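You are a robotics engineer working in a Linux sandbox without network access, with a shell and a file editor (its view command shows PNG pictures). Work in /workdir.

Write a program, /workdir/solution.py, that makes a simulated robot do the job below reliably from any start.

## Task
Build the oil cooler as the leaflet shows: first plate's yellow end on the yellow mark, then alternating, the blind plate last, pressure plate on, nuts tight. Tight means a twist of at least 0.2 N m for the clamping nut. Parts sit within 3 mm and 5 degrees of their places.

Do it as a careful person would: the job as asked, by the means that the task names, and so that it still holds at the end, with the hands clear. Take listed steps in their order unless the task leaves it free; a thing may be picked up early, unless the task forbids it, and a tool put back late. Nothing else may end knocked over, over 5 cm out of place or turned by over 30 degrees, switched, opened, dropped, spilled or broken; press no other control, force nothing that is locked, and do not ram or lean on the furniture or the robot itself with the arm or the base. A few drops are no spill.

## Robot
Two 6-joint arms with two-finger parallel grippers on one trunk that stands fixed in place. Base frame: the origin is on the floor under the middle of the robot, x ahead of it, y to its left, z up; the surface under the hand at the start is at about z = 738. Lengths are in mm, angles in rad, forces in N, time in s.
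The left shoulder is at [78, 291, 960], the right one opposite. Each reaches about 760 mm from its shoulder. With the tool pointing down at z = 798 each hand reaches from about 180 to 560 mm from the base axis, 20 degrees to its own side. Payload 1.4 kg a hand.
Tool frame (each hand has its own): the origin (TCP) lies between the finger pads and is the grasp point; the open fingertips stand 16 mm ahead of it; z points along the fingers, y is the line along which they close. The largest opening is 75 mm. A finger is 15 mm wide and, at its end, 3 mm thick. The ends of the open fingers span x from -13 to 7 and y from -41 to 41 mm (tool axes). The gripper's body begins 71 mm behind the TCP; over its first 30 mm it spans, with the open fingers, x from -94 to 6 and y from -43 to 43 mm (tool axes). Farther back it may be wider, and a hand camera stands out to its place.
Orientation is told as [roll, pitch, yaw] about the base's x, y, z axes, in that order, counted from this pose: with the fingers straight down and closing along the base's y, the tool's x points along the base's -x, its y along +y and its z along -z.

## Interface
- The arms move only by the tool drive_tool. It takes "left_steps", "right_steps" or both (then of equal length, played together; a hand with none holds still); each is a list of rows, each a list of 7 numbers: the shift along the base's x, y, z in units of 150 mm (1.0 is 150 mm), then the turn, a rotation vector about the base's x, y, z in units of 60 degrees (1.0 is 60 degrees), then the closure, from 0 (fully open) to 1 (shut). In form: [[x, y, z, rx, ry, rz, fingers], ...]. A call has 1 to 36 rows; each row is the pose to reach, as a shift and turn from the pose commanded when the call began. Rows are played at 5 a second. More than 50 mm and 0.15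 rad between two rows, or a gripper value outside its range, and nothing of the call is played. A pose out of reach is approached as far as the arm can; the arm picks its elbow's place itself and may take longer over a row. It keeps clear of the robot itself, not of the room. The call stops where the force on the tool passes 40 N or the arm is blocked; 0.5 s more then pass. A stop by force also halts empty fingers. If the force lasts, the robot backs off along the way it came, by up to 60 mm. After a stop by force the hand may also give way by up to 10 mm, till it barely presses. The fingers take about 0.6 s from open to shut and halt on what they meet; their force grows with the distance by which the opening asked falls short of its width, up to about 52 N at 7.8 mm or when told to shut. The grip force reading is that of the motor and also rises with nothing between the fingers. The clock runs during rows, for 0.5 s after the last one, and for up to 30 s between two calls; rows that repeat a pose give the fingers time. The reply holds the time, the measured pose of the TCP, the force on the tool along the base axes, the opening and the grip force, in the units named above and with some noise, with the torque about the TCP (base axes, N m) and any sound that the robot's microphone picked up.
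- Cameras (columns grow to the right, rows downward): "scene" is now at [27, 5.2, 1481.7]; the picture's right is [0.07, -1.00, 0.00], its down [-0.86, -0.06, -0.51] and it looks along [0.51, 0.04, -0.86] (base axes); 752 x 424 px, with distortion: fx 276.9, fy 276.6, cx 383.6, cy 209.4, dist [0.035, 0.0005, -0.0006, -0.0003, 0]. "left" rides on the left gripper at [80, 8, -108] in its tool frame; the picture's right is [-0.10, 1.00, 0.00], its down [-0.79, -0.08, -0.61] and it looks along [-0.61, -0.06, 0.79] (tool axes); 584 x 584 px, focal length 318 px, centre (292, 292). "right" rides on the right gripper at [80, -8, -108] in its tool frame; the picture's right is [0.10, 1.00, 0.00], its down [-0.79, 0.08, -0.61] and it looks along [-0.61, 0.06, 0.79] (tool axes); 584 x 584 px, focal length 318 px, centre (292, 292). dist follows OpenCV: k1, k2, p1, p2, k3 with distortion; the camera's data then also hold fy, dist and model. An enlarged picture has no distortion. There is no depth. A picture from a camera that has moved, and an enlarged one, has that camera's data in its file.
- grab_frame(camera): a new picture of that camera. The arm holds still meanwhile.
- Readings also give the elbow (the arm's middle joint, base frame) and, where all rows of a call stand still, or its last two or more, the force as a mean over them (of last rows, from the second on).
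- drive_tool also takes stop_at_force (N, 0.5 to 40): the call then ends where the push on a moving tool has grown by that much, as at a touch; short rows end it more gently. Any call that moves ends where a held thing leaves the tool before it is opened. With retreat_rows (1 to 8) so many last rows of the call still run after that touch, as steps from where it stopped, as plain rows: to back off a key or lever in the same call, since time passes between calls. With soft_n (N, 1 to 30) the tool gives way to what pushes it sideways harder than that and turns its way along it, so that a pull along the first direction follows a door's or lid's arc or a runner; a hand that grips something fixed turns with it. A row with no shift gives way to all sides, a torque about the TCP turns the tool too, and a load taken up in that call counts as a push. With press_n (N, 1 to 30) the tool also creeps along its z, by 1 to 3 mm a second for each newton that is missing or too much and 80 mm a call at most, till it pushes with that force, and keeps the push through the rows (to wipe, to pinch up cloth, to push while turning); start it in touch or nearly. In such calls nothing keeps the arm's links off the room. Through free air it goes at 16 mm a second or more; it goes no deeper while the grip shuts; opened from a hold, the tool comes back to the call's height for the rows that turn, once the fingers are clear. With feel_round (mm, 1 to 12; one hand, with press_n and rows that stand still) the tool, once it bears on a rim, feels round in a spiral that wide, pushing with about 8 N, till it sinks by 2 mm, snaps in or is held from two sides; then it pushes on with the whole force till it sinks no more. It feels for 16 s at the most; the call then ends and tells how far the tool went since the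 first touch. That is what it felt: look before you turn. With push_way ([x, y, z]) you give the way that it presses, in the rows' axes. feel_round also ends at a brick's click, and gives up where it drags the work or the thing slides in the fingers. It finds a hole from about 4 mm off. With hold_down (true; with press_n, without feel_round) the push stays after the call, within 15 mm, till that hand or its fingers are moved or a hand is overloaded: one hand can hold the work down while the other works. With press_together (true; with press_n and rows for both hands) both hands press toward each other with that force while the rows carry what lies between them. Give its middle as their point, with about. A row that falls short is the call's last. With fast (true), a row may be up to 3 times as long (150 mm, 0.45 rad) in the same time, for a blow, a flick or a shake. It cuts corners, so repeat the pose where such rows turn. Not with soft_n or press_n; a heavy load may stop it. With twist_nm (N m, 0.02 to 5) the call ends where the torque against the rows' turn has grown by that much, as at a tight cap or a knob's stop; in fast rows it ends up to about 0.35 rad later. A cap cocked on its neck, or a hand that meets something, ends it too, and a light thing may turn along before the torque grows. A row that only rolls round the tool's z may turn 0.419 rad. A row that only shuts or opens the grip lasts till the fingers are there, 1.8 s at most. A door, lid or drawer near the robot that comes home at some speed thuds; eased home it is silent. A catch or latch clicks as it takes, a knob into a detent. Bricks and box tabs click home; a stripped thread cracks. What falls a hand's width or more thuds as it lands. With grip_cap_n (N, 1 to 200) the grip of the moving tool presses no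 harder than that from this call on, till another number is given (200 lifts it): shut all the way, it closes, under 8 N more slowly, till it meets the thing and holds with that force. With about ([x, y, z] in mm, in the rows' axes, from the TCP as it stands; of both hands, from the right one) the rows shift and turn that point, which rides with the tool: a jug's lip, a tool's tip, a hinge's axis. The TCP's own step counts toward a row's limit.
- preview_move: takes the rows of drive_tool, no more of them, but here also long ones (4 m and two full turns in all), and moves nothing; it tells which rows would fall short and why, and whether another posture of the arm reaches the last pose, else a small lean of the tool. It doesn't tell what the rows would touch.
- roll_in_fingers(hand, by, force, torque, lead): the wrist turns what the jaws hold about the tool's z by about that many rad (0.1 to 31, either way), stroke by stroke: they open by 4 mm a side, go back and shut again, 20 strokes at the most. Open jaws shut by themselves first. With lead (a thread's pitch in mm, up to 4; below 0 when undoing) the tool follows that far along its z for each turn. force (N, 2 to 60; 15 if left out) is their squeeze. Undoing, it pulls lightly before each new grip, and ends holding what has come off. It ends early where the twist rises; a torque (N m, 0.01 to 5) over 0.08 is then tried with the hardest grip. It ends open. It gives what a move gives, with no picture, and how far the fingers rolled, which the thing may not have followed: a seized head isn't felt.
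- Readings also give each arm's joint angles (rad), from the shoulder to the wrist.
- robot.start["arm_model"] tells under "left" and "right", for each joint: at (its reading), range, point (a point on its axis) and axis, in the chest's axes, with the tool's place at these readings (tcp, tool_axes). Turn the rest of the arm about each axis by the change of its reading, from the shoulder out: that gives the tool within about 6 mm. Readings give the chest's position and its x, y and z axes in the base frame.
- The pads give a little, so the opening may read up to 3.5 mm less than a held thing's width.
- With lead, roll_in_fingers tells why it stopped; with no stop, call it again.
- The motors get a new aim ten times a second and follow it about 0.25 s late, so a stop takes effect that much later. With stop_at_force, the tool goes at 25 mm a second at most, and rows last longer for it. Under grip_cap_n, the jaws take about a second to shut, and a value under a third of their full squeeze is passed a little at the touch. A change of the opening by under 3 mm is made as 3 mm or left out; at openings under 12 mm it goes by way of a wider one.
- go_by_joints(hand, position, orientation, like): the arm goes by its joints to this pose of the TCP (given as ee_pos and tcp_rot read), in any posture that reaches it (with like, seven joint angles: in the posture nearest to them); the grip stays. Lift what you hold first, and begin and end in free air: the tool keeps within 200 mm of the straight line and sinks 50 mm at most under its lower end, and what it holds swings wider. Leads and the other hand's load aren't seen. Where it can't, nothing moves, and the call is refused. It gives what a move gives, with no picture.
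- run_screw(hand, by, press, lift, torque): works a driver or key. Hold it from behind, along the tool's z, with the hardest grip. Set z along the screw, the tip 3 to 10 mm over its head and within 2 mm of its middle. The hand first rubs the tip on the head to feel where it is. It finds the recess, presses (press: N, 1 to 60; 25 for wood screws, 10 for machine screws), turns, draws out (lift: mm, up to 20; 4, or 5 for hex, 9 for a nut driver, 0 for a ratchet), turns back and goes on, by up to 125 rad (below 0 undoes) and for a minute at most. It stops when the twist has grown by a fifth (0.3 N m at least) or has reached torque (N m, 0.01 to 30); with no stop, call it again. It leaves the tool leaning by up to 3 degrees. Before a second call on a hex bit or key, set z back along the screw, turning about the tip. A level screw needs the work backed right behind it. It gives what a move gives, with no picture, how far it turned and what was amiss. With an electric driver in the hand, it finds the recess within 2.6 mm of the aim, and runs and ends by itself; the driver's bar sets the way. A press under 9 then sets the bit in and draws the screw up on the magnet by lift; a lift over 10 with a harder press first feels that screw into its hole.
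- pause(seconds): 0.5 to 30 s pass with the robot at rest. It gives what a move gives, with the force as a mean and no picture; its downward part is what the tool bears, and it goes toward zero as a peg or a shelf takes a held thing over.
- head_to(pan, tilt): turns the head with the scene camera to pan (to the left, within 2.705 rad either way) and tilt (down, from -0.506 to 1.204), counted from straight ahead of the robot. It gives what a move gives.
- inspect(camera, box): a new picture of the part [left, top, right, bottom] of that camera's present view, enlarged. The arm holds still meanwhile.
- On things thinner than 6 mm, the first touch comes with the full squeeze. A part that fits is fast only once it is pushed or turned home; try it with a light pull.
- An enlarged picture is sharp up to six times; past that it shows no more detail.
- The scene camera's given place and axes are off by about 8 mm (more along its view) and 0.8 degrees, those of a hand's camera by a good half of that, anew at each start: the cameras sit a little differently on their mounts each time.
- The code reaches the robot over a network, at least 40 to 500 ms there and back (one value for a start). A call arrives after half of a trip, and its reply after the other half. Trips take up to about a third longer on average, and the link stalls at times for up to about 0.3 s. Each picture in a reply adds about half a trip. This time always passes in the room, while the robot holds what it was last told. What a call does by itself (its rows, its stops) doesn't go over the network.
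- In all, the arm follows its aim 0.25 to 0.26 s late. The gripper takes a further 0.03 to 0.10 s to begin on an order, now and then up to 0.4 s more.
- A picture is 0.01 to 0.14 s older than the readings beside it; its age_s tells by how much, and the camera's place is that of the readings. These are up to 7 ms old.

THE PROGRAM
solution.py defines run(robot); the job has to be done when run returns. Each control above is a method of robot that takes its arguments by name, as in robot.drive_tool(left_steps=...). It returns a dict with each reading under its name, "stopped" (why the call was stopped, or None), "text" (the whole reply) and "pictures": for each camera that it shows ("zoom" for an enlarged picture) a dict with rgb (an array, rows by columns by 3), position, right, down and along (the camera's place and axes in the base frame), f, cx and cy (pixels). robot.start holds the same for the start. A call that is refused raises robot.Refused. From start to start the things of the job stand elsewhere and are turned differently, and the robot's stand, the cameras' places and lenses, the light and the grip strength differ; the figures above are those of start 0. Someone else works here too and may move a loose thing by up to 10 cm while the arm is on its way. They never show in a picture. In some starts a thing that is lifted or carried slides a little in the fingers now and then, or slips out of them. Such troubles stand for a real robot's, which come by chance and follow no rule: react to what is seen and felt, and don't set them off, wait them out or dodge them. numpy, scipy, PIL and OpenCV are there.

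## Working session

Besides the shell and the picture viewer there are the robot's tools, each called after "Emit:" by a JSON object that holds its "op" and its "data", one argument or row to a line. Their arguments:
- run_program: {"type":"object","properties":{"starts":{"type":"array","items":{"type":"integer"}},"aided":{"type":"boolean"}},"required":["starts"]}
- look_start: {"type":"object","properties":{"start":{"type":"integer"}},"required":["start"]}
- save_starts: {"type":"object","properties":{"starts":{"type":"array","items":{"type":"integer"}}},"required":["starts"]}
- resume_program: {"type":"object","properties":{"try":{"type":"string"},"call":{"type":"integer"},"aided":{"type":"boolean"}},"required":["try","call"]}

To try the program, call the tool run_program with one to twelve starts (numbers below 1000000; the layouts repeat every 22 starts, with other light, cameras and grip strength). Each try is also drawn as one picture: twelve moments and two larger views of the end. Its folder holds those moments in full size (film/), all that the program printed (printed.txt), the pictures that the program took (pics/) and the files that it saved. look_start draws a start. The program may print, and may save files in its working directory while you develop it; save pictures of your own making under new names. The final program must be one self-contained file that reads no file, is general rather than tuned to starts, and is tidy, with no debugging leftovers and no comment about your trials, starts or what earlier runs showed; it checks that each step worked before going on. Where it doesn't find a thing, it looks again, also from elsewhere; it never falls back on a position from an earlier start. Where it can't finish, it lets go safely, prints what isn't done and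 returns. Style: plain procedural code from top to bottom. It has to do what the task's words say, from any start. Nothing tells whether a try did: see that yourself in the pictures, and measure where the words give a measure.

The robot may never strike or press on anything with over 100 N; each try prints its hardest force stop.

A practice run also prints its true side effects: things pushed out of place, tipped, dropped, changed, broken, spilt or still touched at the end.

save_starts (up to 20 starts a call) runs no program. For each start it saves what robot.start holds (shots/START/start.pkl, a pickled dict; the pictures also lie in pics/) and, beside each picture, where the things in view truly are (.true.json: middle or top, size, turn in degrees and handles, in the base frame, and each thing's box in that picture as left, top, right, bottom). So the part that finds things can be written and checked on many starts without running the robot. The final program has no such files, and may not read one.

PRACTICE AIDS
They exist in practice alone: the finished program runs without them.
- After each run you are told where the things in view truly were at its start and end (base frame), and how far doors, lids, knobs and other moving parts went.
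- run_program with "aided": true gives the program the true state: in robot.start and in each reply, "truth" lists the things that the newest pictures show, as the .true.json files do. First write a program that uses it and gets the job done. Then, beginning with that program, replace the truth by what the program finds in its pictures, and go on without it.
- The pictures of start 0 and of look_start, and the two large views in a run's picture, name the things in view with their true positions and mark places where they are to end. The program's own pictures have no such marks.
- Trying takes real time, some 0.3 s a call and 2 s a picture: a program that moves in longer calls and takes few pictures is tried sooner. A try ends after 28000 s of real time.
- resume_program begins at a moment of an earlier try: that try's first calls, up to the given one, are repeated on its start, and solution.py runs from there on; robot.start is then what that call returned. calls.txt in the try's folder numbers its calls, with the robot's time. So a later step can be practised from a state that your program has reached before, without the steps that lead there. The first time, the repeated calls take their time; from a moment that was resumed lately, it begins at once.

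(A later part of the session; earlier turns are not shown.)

```bash
cd /workdir && cat src/c_motion.py src/d_looking.py
```

```text
# ---------------------------------------------------------------- moving the arms

FRICTION = np.array([0.004, 0.013, 0.008, 0.004, 0.0045, 0.0045])      # how far each joint trails its command
LEVER = np.array([480.0, 520.0, 330.0, 240.0, 170.0, 90.0])            # mm at the work per rad of each joint


class Trouble(Exception):
    """A step did not go as it should have."""


def keep_readings(reply):
    for hand, arm in arms.items():
        R = Rotation.from_euler("xyz", reply[hand + "_tcp_rot"]).as_matrix() @ DOWN
        arm.update(read=pose(reply[hand + "_ee_pos"], R), opening=reply[hand + "_gripper_width"],
                   force=np.array(reply[hand + "_ft_force"]), torque=np.array(reply[hand + "_torque"]))


def joints(hand):
    return inverse(hand, arms[hand]["read"])[0] + arms[hand]["offsets"]


def tool_pose(hand):
    """Where the tool truly is, by the readings and the calibration."""
    return forward(hand, joints(hand))


def between(A, B, step=30.0, turn=0.12):
    """Poses along the straight way from A to B, without A."""
    shift, spin = B[:3, 3] - A[:3, 3], rotvec(B[:3, :3] @ A[:3, :3].T)
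    n = max(1, int(np.ceil(max(norm(shift) / step, norm(spin) / turn))))
    return [pose(A[:3, 3] + shift * k / n, rot(spin * k / n) @ A[:3, :3]) for k in range(1, n + 1)]


def command(hand, aims, **options):
    """Plays commanded poses; tells why the robot stopped, or None."""
    arm = arms[hand]
    aims = [T for A, B in zip([arm["aim"]] + aims, aims) for T in between(A, B, 48, 0.145)]
    for first in range(0, len(aims), 36):
        part, now = aims[first:first + 36], arm["aim"]
        rows = [[*(T[:3, 3] - now[:3, 3]) / 150, *rotvec(T[:3, :3] @ now[:3, :3].T) / (60 * DEG), arm["closure"]]
                for T in part]
        reply = world["robot"].drive_tool(**{hand + "_steps": np.round(rows, 6).tolist()}, **options)
        keep_readings(reply)
        arm["aim"] = part[-1]
        if reply["stopped"] or "out of reach" in reply["text"]:
            note("STOPPED", hand, reply["text"])  #dbg
            arm["aim"] = arm["read"]
            return reply["stopped"] or "the pose was not reached"
    return None


def follow(hand, path, **options):
    """Takes the tool along true poses, leading each joint by its friction."""
    arm = arms[hand]
    start = passed = joints(hand)
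    way, aims = np.zeros(6), []
    for T in path:
        q = inverse(hand, T)[0]
        moves = np.abs(q - passed) * LEVER > 0.4
        way, passed = np.where(moves, np.sign(q - passed), way), np.where(moves, q, passed)
        aims.append(forward(hand, q - arm["offsets"] + arm["bias"] + FRICTION * way))
    stopped = command(hand, aims, **options)
    trace("follow", hand=hand, start=start, q=q, end=joints(hand), bias=arm["bias"].copy(), way=way, n=len(path))  #dbg
    if stopped:
        raise Trouble(f"the {hand} arm was stopped: {stopped}")
    return (q - joints(hand)) * np.abs(way)


def move(hand, T, step=30.0):
    """Goes straight to T through free air."""
    short = follow(hand, between(tool_pose(hand), T, step))
    arms[hand]["bias"] += 0.15 * np.clip(short, -0.012, 0.012)


def miss(hand, T):
    """How far the tool is off T: sideways, in height, and by its turn at 50 mm from the TCP."""
    now = tool_pose(hand)
    return np.array([norm((now - T)[:2, 3]), abs((now - T)[2, 3]), 50 * norm(gap(now, T)[3:])])


def settle(hand, T, within=(1.0, 1.5, 0.7), tries=8):
    """Goes to T through free air and corrects until the tool rests there."""
    for _ in range(tries):
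        if np.all(miss(hand, T) < within):
            return
        move(hand, T, 15.0)


def set_fingers(hand, opening):
    arm = arms[hand]
    arm["closure"] = 1 - opening / 75
    command(hand, [arm["aim"]] * 2)


def facing(yaw, tilt=0.0):
    """The tool's axes: turned by yaw from straight down, and tilted about the closing line, camera down for tilt < 0."""
    return rz(yaw) @ DOWN @ ry(tilt)


def within_reach(hand, T, pivot=None):
    """T, brought within the arm's reach: leaned about the pivot if there is one, else drawn toward the shoulder."""
    inward = unit(np.array([60 - T[0, 3], 300 * SIDE[hand] - T[1, 3], 0]))
    for step in range(150):
        q, stretch = inverse(hand, T)
        if q[3] - arms[hand]["offsets"][3] > 1.48 or (stretch < 5 and pivot is not None and step < 30):
            about = pose(T[:3, 3] if pivot is None else pivot)
            T = about @ pose(R=rot(0.5 * DEG * np.cross([0, 0, 1], inward))) @ inv(about) @ T
        elif stretch < 5:
            T = pose(max(1, 5 - stretch) * inward) @ T
        else:
            break
    return T


def travel(hand, goal, height):
    """Rises to the height, crosses over there by the way that the wrist can turn, and sinks to the goal."""
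    now = tool_pose(hand)
    A, B = [within_reach(hand, raised(T, max(0, height - T[2, 3]))) for T in (now, goal)]
    yaw_a, yaw_b = [SIDE[hand] * (q[5] - q[0]) for q in (inverse(hand, A)[0], inverse(hand, B)[0])]
    lean_a, lean_b = rz(-yaw_a) @ A[:3, :3], rz(-yaw_b) @ B[:3, :3]
    shift, spin = B[:3, 3] - A[:3, 3], rotvec(lean_b @ lean_a.T)
    n = 1 + int(max(norm(shift) / 40, np.hypot(yaw_b - yaw_a, norm(spin)) / 0.135))
    across = [pose(A[:3, 3] + k * shift, rz(yaw_a + k * (yaw_b - yaw_a)) @ rot(k * spin) @ lean_a)
              for k in np.arange(1, n + 1) / n]
    path = between(now, A) + [A] + across + between(B, goal)
    short = follow(hand, [within_reach(hand, T) for T in path])
    arms[hand]["bias"] += 0.15 * np.clip(short, -0.012, 0.012)


def park(hand):
    goal = pose([270, 450 * SIDE[hand], 1005], DOWN)
    if norm(tool_pose(hand)[:3, 3] - goal[:3, 3]) > 50:
        travel(hand, goal, 980)


# ---------------------------------------------------------------- looking and calibrating

def zoom_box(pic, place, width):
    """The part of a picture that shows so many mm around a place."""
    rows, cols = pic["rgb"].shape[:2]
    depth = apply(inv(pic["pose"]), place)[2]
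    half = min(pic["f"] * width / depth, cols) / 2 * np.array([1, rows / cols])
    middle = np.clip(project(pic, pose(), place), half, [cols, rows] - half)
    return [int(round(edge)) for edge in (*(middle - half), *(middle + half))]


def fetch_picture(camera, box=None):
    robot = world["robot"]
    reply = robot.grab_frame(camera=camera) if box is None else robot.inspect(camera=camera, box=box)
    return next(iter(reply["pictures"].values()))


def scene_picture(place, width):
    picture = fetch_picture("scene", zoom_box(world["scene"], place, width))
    return prepare(picture, world["scene"]["pose"])


def hand_picture(hand, box=None):
    arm = arms[hand]
    picture = fetch_picture(hand, box)
    arm["read"] = camera_pose(picture) @ inv(arm["given mount"])
    tool = tool_pose(hand)
    return mask_gripper(prepare(picture, tool @ arm["mount"]), tool, arm["opening"])


def viewpoint(hand, place, R, distance, above=0.25):
    """The tool's pose with axes R from which its camera sees a place, so many rad above the picture's middle."""
    mount = arms[hand]["mount"]
    seen = apply(mount, distance * np.array([0, -np.sin(above), np.cos(above)]))
    return within_reach(hand, pose(place - R @ seen, R), place)


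def find_base():
    """Finds the cooler's base with the head camera and levels that camera by it."""
    model = base_shape()
    for pan, tilt in ((0.0, 1.0), (0.25, 0.9), (-0.25, 0.9)):
        keep_readings(world["robot"].head_to(pan=pan, tilt=tilt))
        world["robot"].pause(seconds=0.5)
        picture = fetch_picture("scene")
        world["scene"] = prepare(picture, camera_pose(picture))
        middle = pose([500, 0, 738 + BASE_HEIGHT])
        pic = scene_picture(middle[:3, 3], 1100)
        guesses = search(pic, model, middle, (180, 400), np.arange(0, 360, 4) * DEG, 3, 2.5)
        rough, _ = best_fit(pic, model, guesses, (20, 20, 20, 0.02, 0.02, 0.1))
        pic = scene_picture(rough[:3, 3], 400)
        guesses = [along_sight(pic, levelled(rough), height) for height in (0, -15, 15)]
        base, quality = best_fit(pic, model, guesses, (20, 20, 20, 0.03, 0.03, 0.1))
        if quality > 0.72:
            world["base"], world["base in scene"] = levelled(base), inv(pic["pose"]) @ base
            return
    raise Trouble("the cooler's base was not found")


def measure_mount(hand):
    """Finds how the camera sits on the hand from the outline of the open fingers."""
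    arm = arms[hand]
    pic = prepare(fetch_picture(hand), arm["given mount"])
    guesses = [pose([0, y, z]) for z in (4, -6, 14) for y in (0, -6, 6)]
    tool, quality = best_fit(pic, finger_shape(arm["opening"]), guesses, (6, 6, 8, 0.008, 0.008, 0.008),
                             (20, 12, 8, 5, 3, 2, 2))
    note("fingers", hand, gap(pose(), tool), quality)  #dbg
    if quality > 0.6:
        arm["mount"] = inv(tool) @ arm["given mount"]
        arm["fingers"].append(inv(arm["mount"])[:3, 3])


def solve_calibration(views, first_base):
    """Fits the base's pose, the joints' offsets and the cameras' mounts to all views of the base."""
    def adopt(x):
        world["base"] = nudge(first_base, [*x[:3], 0, 0, x[3]])
        for arm, part in zip(arms.values(), x[4:].reshape(2, 12)):
            arm["offsets"], arm["mount"] = part[:6], nudge(arm["given mount"], part[6:])

    def misfit(x):
        adopt(x * spread)
        seen = [gap(world["base"], forward(hand, q + arms[hand]["offsets"]) @ arms[hand]["mount"] @ base)
                / [0.8, 0.8, 0.5, 0.003, 0.003, 0.003] for hand, q, base in views]
        fingers = [apply(arm["mount"], tcp) / [1.2, 0.6, 1.5] for arm in arms.values() for tcp in arm["fingers"]]
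        return np.concatenate([x] + seen + fingers)

    spread = np.array([15, 15, 15, 0.015] + ([0.02] * 3 + [0.05, 0.05, 0.03] + [5] * 3 + [0.01] * 3) * 2)
    result = least_squares(misfit, np.zeros(28))
    adopt(result.x * spread)
    note("calibration", np.abs(result.fun[28:]).max(), world["base"][:3, 3], [(a["offsets"] / DEG, gap(a["given mount"], a["mount"])[:3], [apply(a["mount"], t) for t in a["fingers"]]) for a in arms.values()])  #dbg
    world["table"] = world["base"][2, 3] - BASE_HEIGHT
    world["scene"]["pose"] = world["base"] @ inv(world["base in scene"])


def calibrate():
    """Each hand looks at the base from several sides."""
    first_base, model, views = world["base"], base_shape(), []
    for hand, s in SIDE.items():
        for yaw, tilt, distance in ((-20, 10, 330), (-30, -15, 340), (-90, -10, 310), (-100, 20, 270), (50, 25, 270)):
            base = world["base"]
            travel(hand, viewpoint(hand, base[:3, 3], facing(s * yaw * DEG, tilt * DEG), distance), base[2, 3] + 130)
            if len(arms[hand]["fingers"]) < 2:
                measure_mount(hand)
            pic = hand_picture(hand)
            guesses = itertools.chain([base], (T for height in (0, -20, 20, -40, 40) for T in search(
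                pic, model, raised(base, height), (80, 80), np.arange(-12, 13, 2) * DEG, 1, 2.5)))
            seen, quality = best_fit(pic, model, guesses, (30, 30, 30, 0.1, 0.1, 0.1), (16, 12, 8, 8, 5, 3, 2, 2))
            note("view", hand, quality, gap(base, seen))  #dbg
            if quality > 0.75:
                views.append((hand, inverse(hand, arms[hand]["read"])[0], inv(pic["pose"]) @ seen))
                solve_calibration(views, first_base)
        if sum(view[0] == hand for view in views) < 3:
            raise Trouble(f"the {hand} hand's camera did not find the base")
        park(hand)


LYING = {"plate": (PLATE_ON_RAILS, np.arange(0, 360, 5) * DEG, 10),        # height, turns and number to search for
         "cover": (COVER_THICKNESS, np.arange(0, 180, 4) * DEG, 3),
         "nut": (NUT_HEIGHT, (0.0,), 8)}


def survey(kind):
    """The loose parts of one kind, as the head camera sees them with both arms out of the way."""
    for hand in SIDE:
        park(hand)
    base, (height, turns, count), parts = world["base"], LYING[kind], []
    for side in (0, 340, -340):
        middle = pose([500, base[1, 3] + side, world["table"] + height])
        pic = scene_picture(middle[:3, 3], 780)
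        for T, quality in find_lying(pic, kind, middle, (280, 340), turns, count):
            if np.any(np.abs(gap(base, T)[:2]) > (110, 50)):
                parts.append((abs(T[1, 3] - middle[1, 3]), T, kind == "plate" and is_blind(pic, T)))
    distinct = []
    for _, T, blind in sorted(parts, key=lambda part: part[0]):
        if all(norm(T[:3, 3] - other["pose"][:3, 3]) > 15 for other in distinct):
            distinct.append(dict(pose=T, blind=blind))
    return distinct


def begin(robot):
    world["robot"] = robot
    for hand in SIDE:
        arms[hand] = dict(offsets=np.zeros(6), bias=np.zeros(6), closure=0.0, fingers=[])
    keep_readings(robot.start)
    for hand, arm in arms.items():
        arm["aim"] = arm["read"]
        arm["given mount"] = arm["mount"] = inv(arm["read"]) @ camera_pose(robot.start["pictures"][hand])
    for hand in SIDE:
        park(hand)
```

```bash
cd /workdir && cat src/e_planning.py src/f_handling.py src/z_debug.py
```

```text
# ---------------------------------------------------------------- choosing grips

def block(T, low, high):
    """An obstacle: a box between two corners in the frame T."""
    return inv(T @ pose(np.add(low, high) / 2)), np.subtract(high, low) / 2


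def obstacles(without=None):
    base = world["base"]
    blocks = [block(base, (-115, -55, -BASE_HEIGHT), (115, 55, -44)), block(base, (-110, -50, -44), (110, 50, 0))]
    blocks += [block(base, (x - 4, y - 4, 0), (x + 4, y + 4, PIN_HEIGHT)) for x, y in PINS]
    blocks += [block(base, (x - 4, y - 4, 0), (x + 4, y + 4, STUD_HEIGHT)) for x, y in STUDS]
    sizes = {"plate": [((-95, -29, -2), (95, 29, 2))], "nut": [((-12, -12, -NUT_HEIGHT), (12, 12, 0))],
             "cover": [((-107, -48, -8), (107, 48, 0)), ((-20, -7, 0), (20, 7, 26))]}
    for kind, parts in world["parts"].items():
        blocks += [block(part["pose"], *size) for part in parts if part is not without for size in sizes[kind]]
    return blocks + world["neighbours"]


@functools.cache
def hand_points(hand, opening):
    """Points on the fingers, the gripper's body, the wrist and the camera, in the tool's frame."""
    points = []
    for up in np.arange(0, 80, 5.0):
        back = np.interp(up, [0, 6, 26, 41, 51, 66], [-4, -11, -28, -43, -54, -94])
        thick = np.interp(up, [0, 26, 63], [2, 7, 25])
        points += [(x, s * (opening / 2 + y), TIP - up) for x in np.linspace(back, 6, 2 + int((6 - back) / 8))
                   for y in np.linspace(0, thick, 2 + int(thick / 10)) for s in (1, -1)]
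    points += itertools.product(np.linspace(-94, 6, 11), np.linspace(-50, 50, 11), (-65, -90))
    points += [(-44 + 38 * np.cos(a), 38 * np.sin(a), z) for a in np.arange(0, 6.2, 0.39) for z in range(-260, -90, 20)]
    points += itertools.product(range(9, 100, 10), 8 * SIDE[hand] + np.array([-13, 0, 13]), (-103, -129))
    return np.array(points, float)


def clearance(points, blocks):
    beyond = [np.abs(apply(T, points)) - half for T, half in blocks]
    return min((norm(np.maximum(d, 0), axis=1) + np.minimum(d.max(1), 0)).min() for d in beyond)


def make_grip(spot, yaw, tilt, lean, width, slack, cost, final):
    """A way to hold a part: the tool's pose in the part's frame, with the higher fingertip at the spot's depth.

    A final grip leaves free what has to go onto the cooler; the others only serve to bring a part nearer."""
    upright = rz(yaw * DEG) @ rx(lean * DEG)
    R, opening = upright @ facing(0, tilt * DEG), width + slack
    tips = np.array(spot, float) - upright[:, 2] * opening / 2 * abs(np.tan(lean * DEG))
    return dict(hold=pose(tips - R @ [1, 0, TIP], R), up=upright[:, 2], width=width * np.cos(lean * DEG),
                opening=opening, cost=cost, final=final)


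GRIPS = {
    "plate": [make_grip((0, 0, -5), yaw, tilt, lean, 58, 12, abs(tilt + 20) / 10 + abs(lean), tilt < -8)
              for yaw in (0, 180) for tilt in (-31, -26, -20, -14, 0, 15) for lean in (0, 5, -5)]
    + [make_grip((x, y, -4), yaw, tilt, lean, 23.6, 7, 10 + abs(tilt + 10) / 10 + abs(lean) / 2, False)
       for x in (90, -90) for y in (17.2, -17.2) for yaw in (0, 180) for tilt in range(-40, 21, 10)
       for lean in range(-21, 22, 3)],
    "cover": [make_grip((0, 0, 9), yaw, tilt, 0, 14, 24, abs(tilt + 20) / 10, True)
              for yaw in (0, 180) for tilt in range(-45, 1, 5)]
    + [make_grip((0, 0, 9), yaw, tilt, 0, 40, 18, 10 + abs(tilt + 10) / 10, True)
       for yaw in (90, 270) for tilt in range(-40, 1, 10)],
    "nut": [make_grip((0, 0, -9), yaw, tilt, 0, 26, 14, abs(tilt + 15) / 5, True)
            for yaw in range(0, 360, 15) for tilt in range(-40, 1, 5)]}


def strain(hand, T):
    """What working at a pose costs: the arm is the less exact, the more it is stretched."""
    spare = spare_reach(hand, T)
    return np.inf if spare < 0 else 8 * np.exp(-spare / 10)


def is_clear(hand, grip, T, blocks):
    """Whether the hand can come down on a part at T without touching anything else."""
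    points = apply(T @ grip["hold"], hand_points(hand, grip["opening"]))
    return (points[:, 2].min() > world["table"] - 2
            and all(clearance(points + height * T[:3, :3] @ grip["up"], blocks) > 4 for height in (0, 25)))


def over_seat(base, seat, height, roll=0.0):
    """A part's pose at a height over the base and above its seat, rolled about the base's long axis."""
    return base @ pose([*seat[:2, 3], height], rx(roll) @ seat[:3, :3])


def seating(hand, kind, hold, seats):
    """The cheapest way to bring a held part onto one of its seats: cost, seat, and the roll that the reach asks for."""
    height, rolls = {"plate": (PIN_HEIGHT + 10, range(-8, 9, 2)), "cover": (PIN_HEIGHT + 16, (-2, 0, 2)),
                     "nut": (STUD_HEIGHT + NUT_HEIGHT + 8, (0,))}[kind]
    ways = [(strain(hand, over_seat(world["base"], seat, height, roll * DEG) @ hold) + 0.6 * abs(roll), seat, roll * DEG)
            for seat in seats for roll in rolls]
    return min(ways, key=lambda way: way[0])


def plan(kind, parts, seats):
    """The next move toward getting one of the parts onto a seat: part, hand, grip, and a place to put it down first
    if no hand can do it in one go."""
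    finals = [(grip["cost"] + seating(hand, kind, grip["hold"], seats)[0], hand, grip)
              for hand in SIDE for grip in GRIPS[kind] if grip["final"]]

    def direct(T, blocks):
        ways = [(cost + strain(hand, T @ grip["hold"]), hand, grip) for cost, hand, grip in finals if cost < np.inf]
        return next((way for way in sorted(ways, key=lambda way: way[0])
                     if way[0] < np.inf and is_clear(*way[1:], T, blocks)), None)

    ways = [(way[0] + part.get("later", 0), part, *way[1:], None) for part in parts
            if (way := direct(part["pose"], obstacles(part)))]
    if ways:
        return min(ways, key=lambda way: way[0])[1:]
    for part in parts:
        blocks = obstacles(part)
        rests = [(way[0], T) for T in free_rests(kind, blocks) if (way := direct(T, blocks))]
        for hand, grip in itertools.product(SIDE, GRIPS[kind]):
            first = grip["cost"] + strain(hand, part["pose"] @ grip["hold"]) + part.get("later", 0)
            ways += [(first + strain(hand, T @ grip["hold"]) + then + norm(gap(part["pose"], T)[3:])
                      + norm(gap(part["pose"], T)[:3]) / 50, part, hand, grip, T) for then, T in rests if first < np.inf]
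    for cost, part, hand, grip, T in sorted(ways, key=lambda way: way[0]):
        if cost < np.inf and all(is_clear(hand, grip, at, obstacles(part)) for at in (part["pose"], T)):
            return part, hand, grip, T
    raise Trouble(f"no {kind} was found that a hand can get at")


def free_rests(kind, blocks):
    """Poses where a part can be put down for a while: places that other parts have left."""
    outline = np.array(list(itertools.product(np.linspace(-95, 95, 20), (-29, 0, 29), (0,))))
    return [T @ pose(R=rz(turn)) for T in world["rests"][kind] for turn in (0, np.pi)
            if clearance(apply(T, outline), blocks) > 8]


# ---------------------------------------------------------------- handling the parts

def look_at_lying(hand, kind, T, radius):
    """The lying part near T as this hand's camera sees it."""
    pic = hand_picture(hand)
    found = find_lying(pic, kind, T, (radius, radius), np.arange(-9, 10, 3) * DEG, 2)
    note("lying", kind, [(gap(T, f[0]) * [1, 1, 1, 57, 57, 57], f[1]) for f in found])  #dbg
    if not found:
        raise Trouble(f"the {kind} is not where it was")
    return min(found, key=lambda part: norm(part[0][:3, 3] - T[:3, 3]))[0]


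def look_at_held(hand, kind, pic):
    """Measures how the part sits in the fingers; tells by how many mm its rim has moved there."""
    arm, tool = arms[hand], tool_pose(hand)
    if arm["opening"] < arm["grip"]["width"] - 5:
        raise Trouble(f"the {kind} has left the fingers")
    pivot = pose([1, 0, TIP - 4])
    guesses = [tool @ pivot @ pose(shift, ry(turn * DEG)) @ inv(pivot) @ inv(arm["hold"])
               for shift in ((0, 0, 0), (0, 0, 4), (7, 0, 0), (-7, 0, 0)) for turn in (0, 5, -5, 12, -12)]
    T, quality = best_fit(pic, SHAPES[kind], guesses, (5, 5, 5, 0.1, 0.1, 0.1))
    change = gap(tool @ inv(arm["hold"]), T)
    note("held", kind, change * [1, 1, 1, 57, 57, 57], quality, arm["opening"])  #dbg
    trace("held", kind=kind, T=T, cam=pic["pose"], tool=tool, q=quality)  #dbg
    if quality < 0.6:
        raise Trouble(f"the {kind} is not seen in the fingers")
    arm["hold"] = inv(T) @ tool
    return norm(change[:3]) + (13 if kind == "nut" else 90) * norm(change[3:])


def look_at_base(hand, pic, stack, held=None):
    """The base's pose as this hand finds it from where it is now."""
    if held:
        pic = mask_out(pic, tool_pose(hand) @ inv(arms[hand]["hold"]), [
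            point for depth in (0, 8) for point in SHAPES[held]["edges"][:, :3] - [0, 0, depth]])
    guesses = [raised(world["base"], height) for height in (0, 4, -4, 8, -8)]
    base, quality = best_fit(pic, base_shape(stack), guesses, (6, 6, 4, 0.01, 0.01, 0.02), (10, 6, 4, 3, 2, 2))
    note("base", gap(world["base"], base) * [1, 1, 1, 57, 57, 57], quality)  #dbg
    trace("base", T=base, cam=pic["pose"], stack=stack, q=quality)  #dbg
    if quality < 0.6 or norm(gap(world["base"], base)[:3]) > 15:
        raise Trouble("the base is not seen from the hand")
    return base


def pick(hand, kind, part, grip):
    arm, T = arms[hand], part["pose"]
    park(OTHER[hand])
    arm["closure"] = 1 - grip["opening"] / 75

    def above(height):
        return T @ pose(height * grip["up"]) @ grip["hold"]

    travel(hand, within_reach(hand, above(45), T[:3, 3]), carry_height(kind))
    T = look_at_lying(hand, kind, T, 25)
    if spare_reach(hand, above(0)) < -3 or not is_clear(hand, grip, T, obstacles(part)):
        note("MARGINAL", spare_reach(hand, above(0)))  #dbg
    settle(hand, above(20), (1.5, 3, 1))
    T = look_at_lying(hand, kind, T, 8)
    settle(hand, above(20), (1.2, 3, 0.7))
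    follow(hand, [above(13), above(6), above(0)])
    for _ in range(4):
        if miss(hand, above(0))[1] > 1.5:
            follow(hand, [above(0)])
    note("down", miss(hand, above(0)), spare_reach(hand, above(0)))  #dbg
    if miss(hand, above(0))[1] > 4:
        raise Trouble(f"the fingers did not get down beside the {kind}")
    set_fingers(hand, 0)
    note("shut", arm["opening"], grip["width"])  #dbg
    if not -4 < arm["opening"] - grip["width"] < 2.5:
        raise Trouble(f"the fingers did not close on the {kind}")
    arm["grip"], arm["hold"] = grip, inv(T) @ tool_pose(hand)
    move(hand, within_reach(hand, raised(tool_pose(hand), 20)), 7)
    look_at_held(hand, kind, hand_picture(hand))


def carry_height(kind):
    return world["base"][2, 3] + PIN_HEIGHT + (55 if kind == "cover" else 45)


def let_go(hand, height):
    arm = arms[hand]
    set_fingers(hand, arm["grip"]["opening"])
    arm["grip"] = None
    path = between(tool_pose(hand), raised(tool_pose(hand), height), 12)
    follow(hand, [within_reach(hand, T, T[:3, 3]) for T in path])


def put_down(hand, kind, T):
    arm = arms[hand]
    travel(hand, within_reach(hand, raised(T, 30) @ arm["hold"]), carry_height(kind))
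    look_at_held(hand, kind, hand_picture(hand))
    settle(hand, raised(T, 12) @ arm["hold"], (2, 3, 1))
    follow(hand, [raised(T, height) @ arm["hold"] for height in (6, 2, -1, -3)])
    let_go(hand, 30)


def stack_part(hand, kind, seats, stack):
    """Lowers the held plate or cover along the pins onto a stack of that height."""
    arm, thickness = arms[hand], COVER_THICKNESS if kind == "cover" else PLATE_STEP / 2
    _, seat, roll = seating(hand, kind, arm["hold"], seats)
    base, clear = world["base"], PIN_HEIGHT + thickness

    def tool_at(height):
        return over_seat(base, seat, height, roll) @ arm["hold"]

    for _ in range(4):
        aside = pose([-90 if kind == "cover" else -60, 0, 0]) @ tool_at(clear + 22)
        travel(hand, within_reach(hand, aside), carry_height(kind))
        pic = hand_picture(hand)
        look_at_held(hand, kind, pic)
        base = look_at_base(hand, pic, stack, kind)
        move(hand, within_reach(hand, tool_at(clear + 14)))
        look_at_held(hand, kind, hand_picture(hand))
        settle(hand, tool_at(clear + 5), (0.9, 2.5, 0.5))
        note("hover", miss(hand, tool_at(clear + 5)), spare_reach(hand, tool_at(clear + 5)), roll / DEG)  #dbg
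        follow(hand, [tool_at(height) for height in clear - np.arange(0, 17, 4)])
        moved = look_at_held(hand, kind, hand_picture(hand))
        note("on pins", moved, gap(over_seat(base, seat, clear - 16, roll), tool_pose(hand) @ inv(arm["hold"])) * [1, 1, 1, 57, 57, 57])  #dbg
        if moved < 5 and miss(hand, tool_at(clear - 16))[1] < 7:
            break
        move(hand, within_reach(hand, tool_at(clear + 14)))
    else:
        raise Trouble(f"the {kind} does not go onto the pins")
    tips = apply(inv(base) @ tool_at(0), hand_points(hand, arm["grip"]["opening"]))[:, 2].min()
    lowest = max(stack + thickness - 3, stack + 1 - tips)
    follow(hand, between(tool_at(clear - 16), tool_at(lowest), 7))
    note("low", lowest - stack - thickness, miss(hand, tool_at(lowest)))  #dbg
    let_go(hand, PIN_HEIGHT + 20 - lowest)
    return seat


def is_seated(hand, kind, seat, stack):
    """Whether the hand's camera finds the part in its seat, on top of a stack that is now of that height."""
    pic = hand_picture(hand)
    base = look_at_base(hand, pic, stack)
    T, quality = best_fit(pic, SHAPES[kind], [base @ seat], (5, 5, 5, 0.05, 0.05, 0.05), (8, 5, 3, 2, 2))
    off = gap(base @ seat, T)
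    note("SEATED?", off * [1, 1, 1, 57, 57, 57], quality, truth("plate", base[:3, 3] + [0, 0, 70]))  #dbg
    trace("seated", kind=kind, T=T, cam=pic["pose"], q=quality)  #dbg
    return quality > 0.6 and norm(off[:2]) < 3 and abs(off[2]) < 2.5 and norm(off[3:]) < 3 * DEG


# ---- development only
import pickle, time, traceback
np.set_printoptions(suppress=True, linewidth=250, precision=2)
DBG = dict(calls=[], pics=[], trace=[], n=0, t0=time.time(), truth=None, last=None)
def fmt(a):
    if isinstance(a, (float, np.floating)): return "%.2f" % a
    if isinstance(a, np.ndarray) and a.shape == (4, 4): return str(np.r_[a[:3, 3], Rotation.from_matrix(a[:3, :3]).as_euler("xyz") / DEG])
    if isinstance(a, (list, tuple)): return "(" + ", ".join(fmt(b) for b in a) + ")"
    return str(a)
def note(*a):
    with open("notes.txt", "a") as f: print("[c%d p%d %ds]" % (DBG["n"], len(DBG["pics"]) - 1, time.time() - DBG["t0"]), *[fmt(b) for b in a], file=f)
def trace(tag, **k): DBG["trace"].append(dict(tag=tag, call=DBG["n"], pic=len(DBG["pics"]) - 1, **k))
def checkpoint(name, **k):
    pickle.dump(({a: b for a, b in world.items() if a != "robot"}, arms, k), open("state_%s.pkl" % name, "wb")); note("CHECKPOINT", name)
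def restore(robot, path):
    w, a, k = pickle.load(open(path, "rb")); world.update(w, robot=robot); arms.update(a); return k
def truth(name, near=None):
    t = [x for x in DBG["truth"] or [] if name in x["name"]]
    if near is not None and t: t = [min(t, key=lambda x: norm(np.array(x["centre"]) - near))]
    return [(x["centre"], x["yaw"], x["tilt"]) for x in t]
class Spy:
    def __init__(self, robot): self.r = robot; self.start = robot.start; self.Refused = robot.Refused
    def __getattr__(self, name):
        def call(**k):
            r = getattr(self.r, name)(**k); DBG["n"] += 1
            if r.get("truth"): DBG["truth"] = r["truth"]
            if "time_s" in r: DBG["last"] = r
            DBG["calls"].append((name, k, {a: b for a, b in r.items() if a != "pictures"}))
            if "sound" in r["text"] or "heard" in r["text"]: note("SOUND", [l for l in r["text"].split("\n") if "sound" in l or "heard" in l])
            for p in r.get("pictures", {}).values():
                DBG["pics"].append(dict(p, rgb=cv2.imencode(".jpg", p["rgb"][..., ::-1], [1, 96, cv2.IMWRITE_JPEG_SAMPLING_FACTOR, cv2.IMWRITE_JPEG_SAMPLING_FACTOR_444])[1], cam=k.get("camera"), call=DBG["n"], truth=r.get("truth"), opening={h: a.get("opening") for h, a in arms.items()}))
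            return r
        return call
_run = run
def run(robot):
    try: _run(Spy(robot))
    except Exception: note(traceback.format_exc()); print(traceback.format_exc()[-700:])
    note("END", DBG["last"] and DBG["last"]["time_s"])
    pickle.dump(dict(DBG, arms=arms, world={a: b for a, b in world.items() if a != "robot"}), open("dbg.pkl", "wb"))
```

```bash
cd /workdir && cat dev/e3.py dev/e4.py dev/e5.py dev/w.py dev/show.py dev/rep.py; ls runs dev
```

```text
def tips_at(place, R): return pose(place - R @ [1, 0, TIP], R)
def run(robot):
    parts = restore(robot, "/workdir/runs/010_start0/state_cal.pkl")["parts"]
    hand = "left"; arm = arms[hand]
    N = parts["nut"][0]["pose"]; R = facing(0)
    travel(hand, tips_at(N[:3, 3] + [-50, -30, 60], R), 900)
    pic = hand_picture(hand)
    P = find_lying(pic, "plate", parts["plate"][4]["pose"], (20, 20))[0]; note("plate", P, parts["plate"][4]["pose"])
    N[2, 3] = P[0][2, 3]
    N, q = find_lying(pic, "nut", N, (20, 20))[0]; note("nut", N, q)
    set_fingers(hand, 40)
    T = tips_at(N[:3, 3] + [-50, -15, -6], R); settle(hand, T)
    for k in range(1, 11):
        follow(hand, [raised(T, -2.5 * k)]); note("touch", 10 - 2.5 * k, apply(tool_pose(hand), [1, 0, TIP]) - [T[0, 3], T[1, 3], N[2, 3] - 16], gap(T, tool_pose(hand))[3:] / DEG, arm["force"])
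    pic = hand_picture(hand); note("plate", find_lying(pic, "plate", parts["plate"][4]["pose"], (20, 20)))
    move(hand, raised(T, 25))
    settle(hand, tips_at(N[:3, 3] + [0, 0, 12], R))
    N, q = find_lying(hand_picture(hand), "nut", N, (20, 20))[0]; note("nut", N, q)
    T = tips_at(N[:3, 3] + [0, 0, -9], R); settle(hand, T); note(miss(hand, T))
    set_fingers(hand, 0); note("opening", arm["opening"])
    held = inv(tool_pose(hand)) @ N; held[1, 3] = 0
    B = world["base"]; R = facing(-20 * DEG)
    S = lambda B, z: pose(apply(B, [52, 37, z]), rz(-20 * DEG))
    travel(hand, S(B, STUD_HEIGHT + 16 + 25) @ inv(held), 900)
    for z in (8, 6):
        pic = hand_picture(hand)
        Nn, q = fit(pic, SHAPES["nut"], tool_pose(hand) @ held, (3, 3, 3, .02, .02, .01), (4, 3, 2, 2)); note("held", held, inv(tool_pose(hand)) @ Nn, q)
        B, q = fit(pic, base_shape(), B, (10, 10, 10, .02, .02, .02)); note("base", B, q, truth("nut", B[:3, 3]))
        T = S(B, STUD_HEIGHT + 16 + z) @ inv(held); settle(hand, T, (.7, 1.5, .7)); note(spare_reach(hand, T), miss(hand, T))
    for z in range(3, -16, -3):
        follow(hand, [S(B, STUD_HEIGHT + 16 + z) @ inv(held)]); note("down", z, inv(S(B, STUD_HEIGHT + 16)) @ tool_pose(hand) @ held, arm["force"], truth("nut", B[:3, 3]))
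    hand_picture(hand); keep_readings(robot.pause(seconds=.5))
    checkpoint("nut", held=held, B=B, parts=parts)
    for k in range(3):
        r = robot.roll_in_fingers(hand=hand, by=6.28, force=15, torque=0.3, lead=1.5); keep_readings(r); note([l for l in r["text"].split("\n") if not l.startswith(("right", "chest", "head"))])
        hand_picture(hand); note(truth("nut", B[:3, 3]))
def tips_at(place, R): return pose(place - R @ [1, 0, TIP], R)
def run(robot):
    k = restore(robot, "/workdir/runs/012_start0/state_nut.pkl"); B = k["B"]
    hand = "left"; arm = arms[hand]
    c = apply(B, [52, 37, 52 + 8])
    at = lambda yaw, dz=0: tips_at(c + [0, 0, dz], facing(yaw * DEG, -25 * DEG))
    move(hand, tool_pose(hand))
    set_fingers(hand, 38)
    move(hand, at(-20)); a0 = -20; z = 0
    for i in range(12):
        follow(hand, [at(a, z) for a in np.linspace(a0, 30, 15)]); a0 = -80
        m = miss(hand, at(30, z))
        set_fingers(hand, 21); w = arm["opening"]; g = DBG["last"]["left_grasp_force"]
        try: follow(hand, [at(a, z - 3) for a in np.linspace(30, -80, 15)], twist_nm=0.5)
        except Trouble as e: note(e)
        note(i, m, w, g, "end", gap(at(-80, z - 3), tool_pose(hand)) * [1, 1, 1, 57, 57, 57], arm["force"], arm["torque"])
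        set_fingers(hand, 38)
        fetch_picture(hand); t = truth("nut", B[:3, 3]); note(t, DBG["last"]["time_s"]); z = t[0][0][2] - 849
def run(robot):
    world["parts"] = restore(robot, "/workdir/runs/010_start0/state_cal.pkl")["parts"]
    world["neighbours"] = []; world["rests"] = {"plate": [p["pose"] for p in world["parts"]["plate"]]}
    for k in range(10):
        kind = "plate" if k < 9 else "cover"
        seats = [pose([0, 0, 4 * k + 2], rz(np.pi * k))] if k < 9 else [pose([0, 0, 44], rz(a)) for a in (0, np.pi)]
        while True:
            part, hand, grip, rest = plan(kind, [p for p in world["parts"][kind] if p["blind"] == (k == 8)], seats)
            note("PLAN", k, part["pose"], hand, grip["hold"], rest if rest is not None else "")
            pick(hand, kind, part, grip)
            if rest is None: break
            put_down(hand, kind, rest); part["pose"] = rest
        world["parts"][kind] = [p for p in world["parts"][kind] if p is not part]
        seat = stack_part(hand, kind, seats, 4 * k)
        is_seated(hand, kind, seat, 4 * k + 4)
        keep_readings(robot.pause(seconds=.5)); checkpoint(k)
# loads the solution's modules into one namespace for offline tests
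import glob,pickle,time,sys
for f in sorted(glob.glob('/workdir/src/[a-y]_*.py')): exec(compile(open(f).read(),f,'exec'))
from u import load,sheet
np.set_printoptions(suppress=True,linewidth=200,precision=2)
def note(*a,**k): pass
def draw(pic,model,T,im=None,k=1):
    im=cv2.resize(pic['rgb'],None,fx=k,fy=k,interpolation=cv2.INTER_CUBIC) if im is None else im
    C=inv(pic['pose'])@T
    m=match(pic,model,C,2)
    if m:
      for u,f,w in zip(pixels(pic,apply(C,m[0])),m[2],m[3]):
        cv2.circle(im,tuple(int(x) for x in np.round(((u+.5)*k-.5)*4)),4,(0,255,0) if w>.5 and norm(u-f)<1 else (255,0,0),-1,cv2.LINE_AA,2)
    return im
def dbg(run):
    D=pickle.load(open(glob.glob('/workdir/runs/%s*/dbg.pkl'%run)[0] if 'start' not in run else '/workdir/runs/%s/dbg.pkl'%run,'rb'));return D
def rgb(D,i): return np.ascontiguousarray(cv2.imdecode(D['pics'][i]['rgb'],1)[...,::-1])
from w import *
D=dbg(sys.argv[1]);I=[int(a) for a in sys.argv[2].split(',')] if ':' not in sys.argv[2] else list(range(*[int(a) for a in sys.argv[2].split(':')]))
sheet([rgb(D,i) for i in I],int(sys.argv[3]) if len(sys.argv)>3 else 3,'a.png',float(sys.argv[4]) if len(sys.argv)>4 else .75,I)
def rep(f,*pairs):
    f='/workdir/src/'+f if not f.startswith('/') else f
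    s=open(f).read()
    for a,b in zip(pairs[::2],pairs[1::2]):
        assert s.count(a)==1,(s.count(a),a)
        s=s.replace(a,b)
    open(f,'w').write(s)
def repdef(f,name,new):
    import re
    f='/workdir/src/'+f
    s=open(f).read()
    m=re.search(r'^def '+name+r'\(.*?(?=^\S|\Z)(?<=\n\n)',s,re.S|re.M);assert m,name
    old=m.group(0);tail=old[len(old.rstrip('\n')):]
    open(f,'w').write(s[:m.start()]+(new.strip('\n')+tail if new else '')+s[m.end():])
dev:
a.png
all.png
b.png
c.png
e1.py
e2.py
e3.py
e4.py
e5.py
exp1.py
exp2.py
exp3.py
exp4.py
exp5.py
geo.pkl
geo.py
h.py
k.py
kin.py
rep.py
show.py
t1.pkl
t1.py
t10.py
t11.py
t12.py
t13.py
t14.py
t15.py
t16.py
t2.pkl
t2.py
t3.py
t4.py
t5.pkl
t5.py
t6.py
t7.pkl
t7.py
t8.py
t9.pkl
t9.py
u.py
v.py
w.py

runs:
002_start1
003_start1
004_start3
005_start3
006_start25
006_start3
006_start47
007_start1
007_start9
008_start0
008_start1
008_start11
008_start13
008_start14
008_start15
008_start16
008_start19
008_start2
008_start4
008_start5
008_start7
009_start0
009_start5
010_start0
011_start0
012_start0
013_start0
014_start0
```

```bash
cd /workdir; tail -60 runs/014_start0/notes.txt; ls runs/014_start0
```

```text
[c162 p45 214s] base [ 0.53  0.57 -1.23 -0.   -0.24  0.02] 0.85
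[c164 p46 217s] held plate [-0.04 -0.    0.05  0.13  0.01  0.03] 0.83 57.00
[c169 p46 222s] hover [0.37 0.05 0.15] 20.29 -4.00
[c171 p47 226s] held plate [ 0.01 -0.02 -0.01 -0.03 -0.1   0.04] 0.84 57.00
[c171 p47 226s] on pins 0.21 [ 0.06 -0.25  0.99 -0.12 -0.03 -0.01]
[c172 p47 228s] low 15.90 [1.69 1.45 0.19]
[c175 p48 231s] base [ 0.83 -0.15  0.43  0.04 -0.32 -0.06] 0.80
[c175 p48 231s] SEATED? [ 0.5  -0.43 -0.43  0.21 -0.18  0.27] 0.91 (((507.00, 77.00, 815.00), -89.00, 0))
[c176 p48 231s] CHECKPOINT 6
[c176 p48 232s] PLAN 7 [636.46 319.47 757.77  -0.     0.01  88.54] left [-86.73  19.     4.46 167.25  19.54  -4.33] [548.43 321.6  758.11  -0.02   0.01  88.56]
[c179 p49 236s] lying plate (([-1.51 -0.35 -0.59  0.22  0.39 -0.33], 0.98))
[c181 p50 238s] lying plate (([ 2.52 -0.29 -0.14  0.05  0.19  0.19], 0.94))
[c184 p50 240s] down [1.32 0.79 0.35] 22.52
[c185 p50 241s] shut 22.40 23.08
[c187 p51 244s] held plate [ 1.89  0.57  0.17 -0.25  0.08  0.38] 0.97 22.40
[c189 p52 249s] held plate [ 0.05 -0.06 -0.25 -0.09  0.23 -0.03] 0.92 22.40
[c194 p52 254s] PLAN 7 [548.43 321.6  758.11  -0.02   0.01  88.56] left [ -4.49   0.     6.49 180.    26.   180.  ] 
[c196 p53 259s] lying plate (([ 2.74  0.77 -0.87  0.16 -0.51 -0.18], 0.95))
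[c199 p54 261s] lying plate (([-2.81 -0.53  0.41  0.01  0.08 -0.23], 0.87))
[c200 p54 261s] down [1.31 0.92 0.28] 40.87
[c201 p54 263s] shut 57.00 58.00
[c203 p55 266s] held plate [-0.63 -1.14 -0.62 -0.08 -0.03  0.06] 0.85 57.00
[c205 p56 275s] held plate [-0.29  0.1   0.08 -0.15 -0.02 -0.01] 0.81 57.00
[c205 p56 275s] base [ 1.29  2.03  1.28 -0.1  -0.02 -0.31] 0.67
[c207 p57 278s] held plate [ 0.26  0.06 -0.1  -0.49 -0.07  0.05] 0.83 57.00
[c209 p57 280s] hover [0.47 1.19 0.16] 36.67 0.00
[c211 p58 283s] held plate [-0.43 -0.11  0.17  0.74  0.12 -0.03] 0.84 57.00
[c211 p58 283s] on pins 1.65 [ 0.43  1.2   1.96  0.95 -0.18 -0.03]
[c212 p58 284s] low 6.18 [1.94 0.39 0.49]
[c215 p59 287s] base [-1.92  0.41  0.15 -0.06  0.42 -0.18] 0.83
[c215 p59 287s] SEATED? [-1.06 -0.14 -0.28  0.33 -0.07 -0.33] 0.95 (((506.00, 78.00, 819.00), 90.00, 0))
[c216 p59 287s] CHECKPOINT 7
[c216 p59 288s] PLAN 8 [616.83  75.28 757.59   0.02   0.02  90.96] left [  95.15   17.75    6.4  -176.81  -19.97  178.91] [460.47 323.82 758.33  -0.02   0.03  88.57]
[c218 p60 292s] lying plate (([-1.09  0.53  0.15  0.   -0.05 -0.19], 0.95))
[c220 p61 293s] lying plate (([ 2.34 -1.   -0.19 -0.01 -0.06  0.25], 0.94))
[c221 p61 293s] down [1.8  1.36 0.32] 7.10
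[c222 p61 295s] shut 22.40 23.57
[c224 p62 297s] held plate [-0.12 -1.21 -0.49 -0.37 -0.37 -0.73] 0.94 22.20
[c226 p63 303s] held plate [ 0.04  0.03  0.27  0.05  0.22 -0.04] 0.94 22.20
[c230 p63 307s] PLAN 8 [460.47 323.82 758.33  -0.02   0.03  88.57] left [  4.49  -0.     6.49 180.    26.    -0.  ] 
[c232 p64 311s] lying plate (([-0.18  0.64 -2.42  0.28  0.1  -0.09], 0.94))
[c234 p65 313s] lying plate (([-0.49 -0.14 -0.02  0.21 -0.05 -0.13], 0.83))
[c235 p65 313s] down [0.69 0.33 0.21] 43.60
[c236 p65 315s] shut 57.00 58.00
[c238 p66 317s] held plate [-0.19  0.28  0.55  0.12 -0.03  0.09] 0.86 57.00
[c240 p67 322s] held plate [-0.01  0.04 -0.   -0.05 -0.02  0.  ] 0.84 57.00
[c240 p67 322s] base [0. 0. 0. 0. 0. 0.] 0.00
[c240 p67 322s] Traceback (most recent call last):
  File "solution.py", line 1003, in run
    try: _run(Spy(robot))
         ~~~~^^^^^^^^^^^^
  File "solution.py", line 964, in run
    seat = stack_part(hand, kind, seats, 4 * k)
  File "solution.py", line 920, in stack_part
    base = look_at_base(hand, pic, stack, kind)
  File "solution.py", line 850, in look_at_base
    raise Trouble("the base is not seen from the hand")
<run_path>.Trouble: the base is not seen from the hand

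[c240 p67 322s] END 424.90
calls.txt
dbg.pkl
film
film.png
notes.txt
pics
printed.txt
solution.py
state_0.pkl
state_1.pkl
state_2.pkl
state_3.pkl
state_4.pkl
state_5.pkl
state_6.pkl
state_7.pkl
```

View /workdir/start0/pics/000_scene.png

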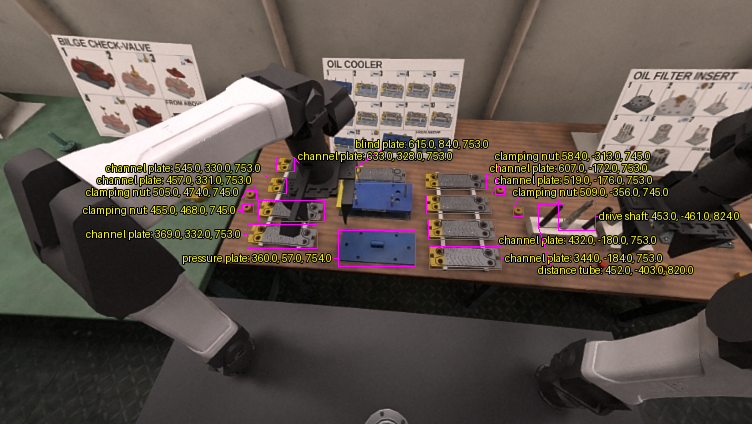

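```bash
cd /workdir/dev && python show.py 014_start0 45,48,56,57,59,67 3 0.75; ls ../runs/002_start1/pics | head -20
```

```text
000_scene.png
```

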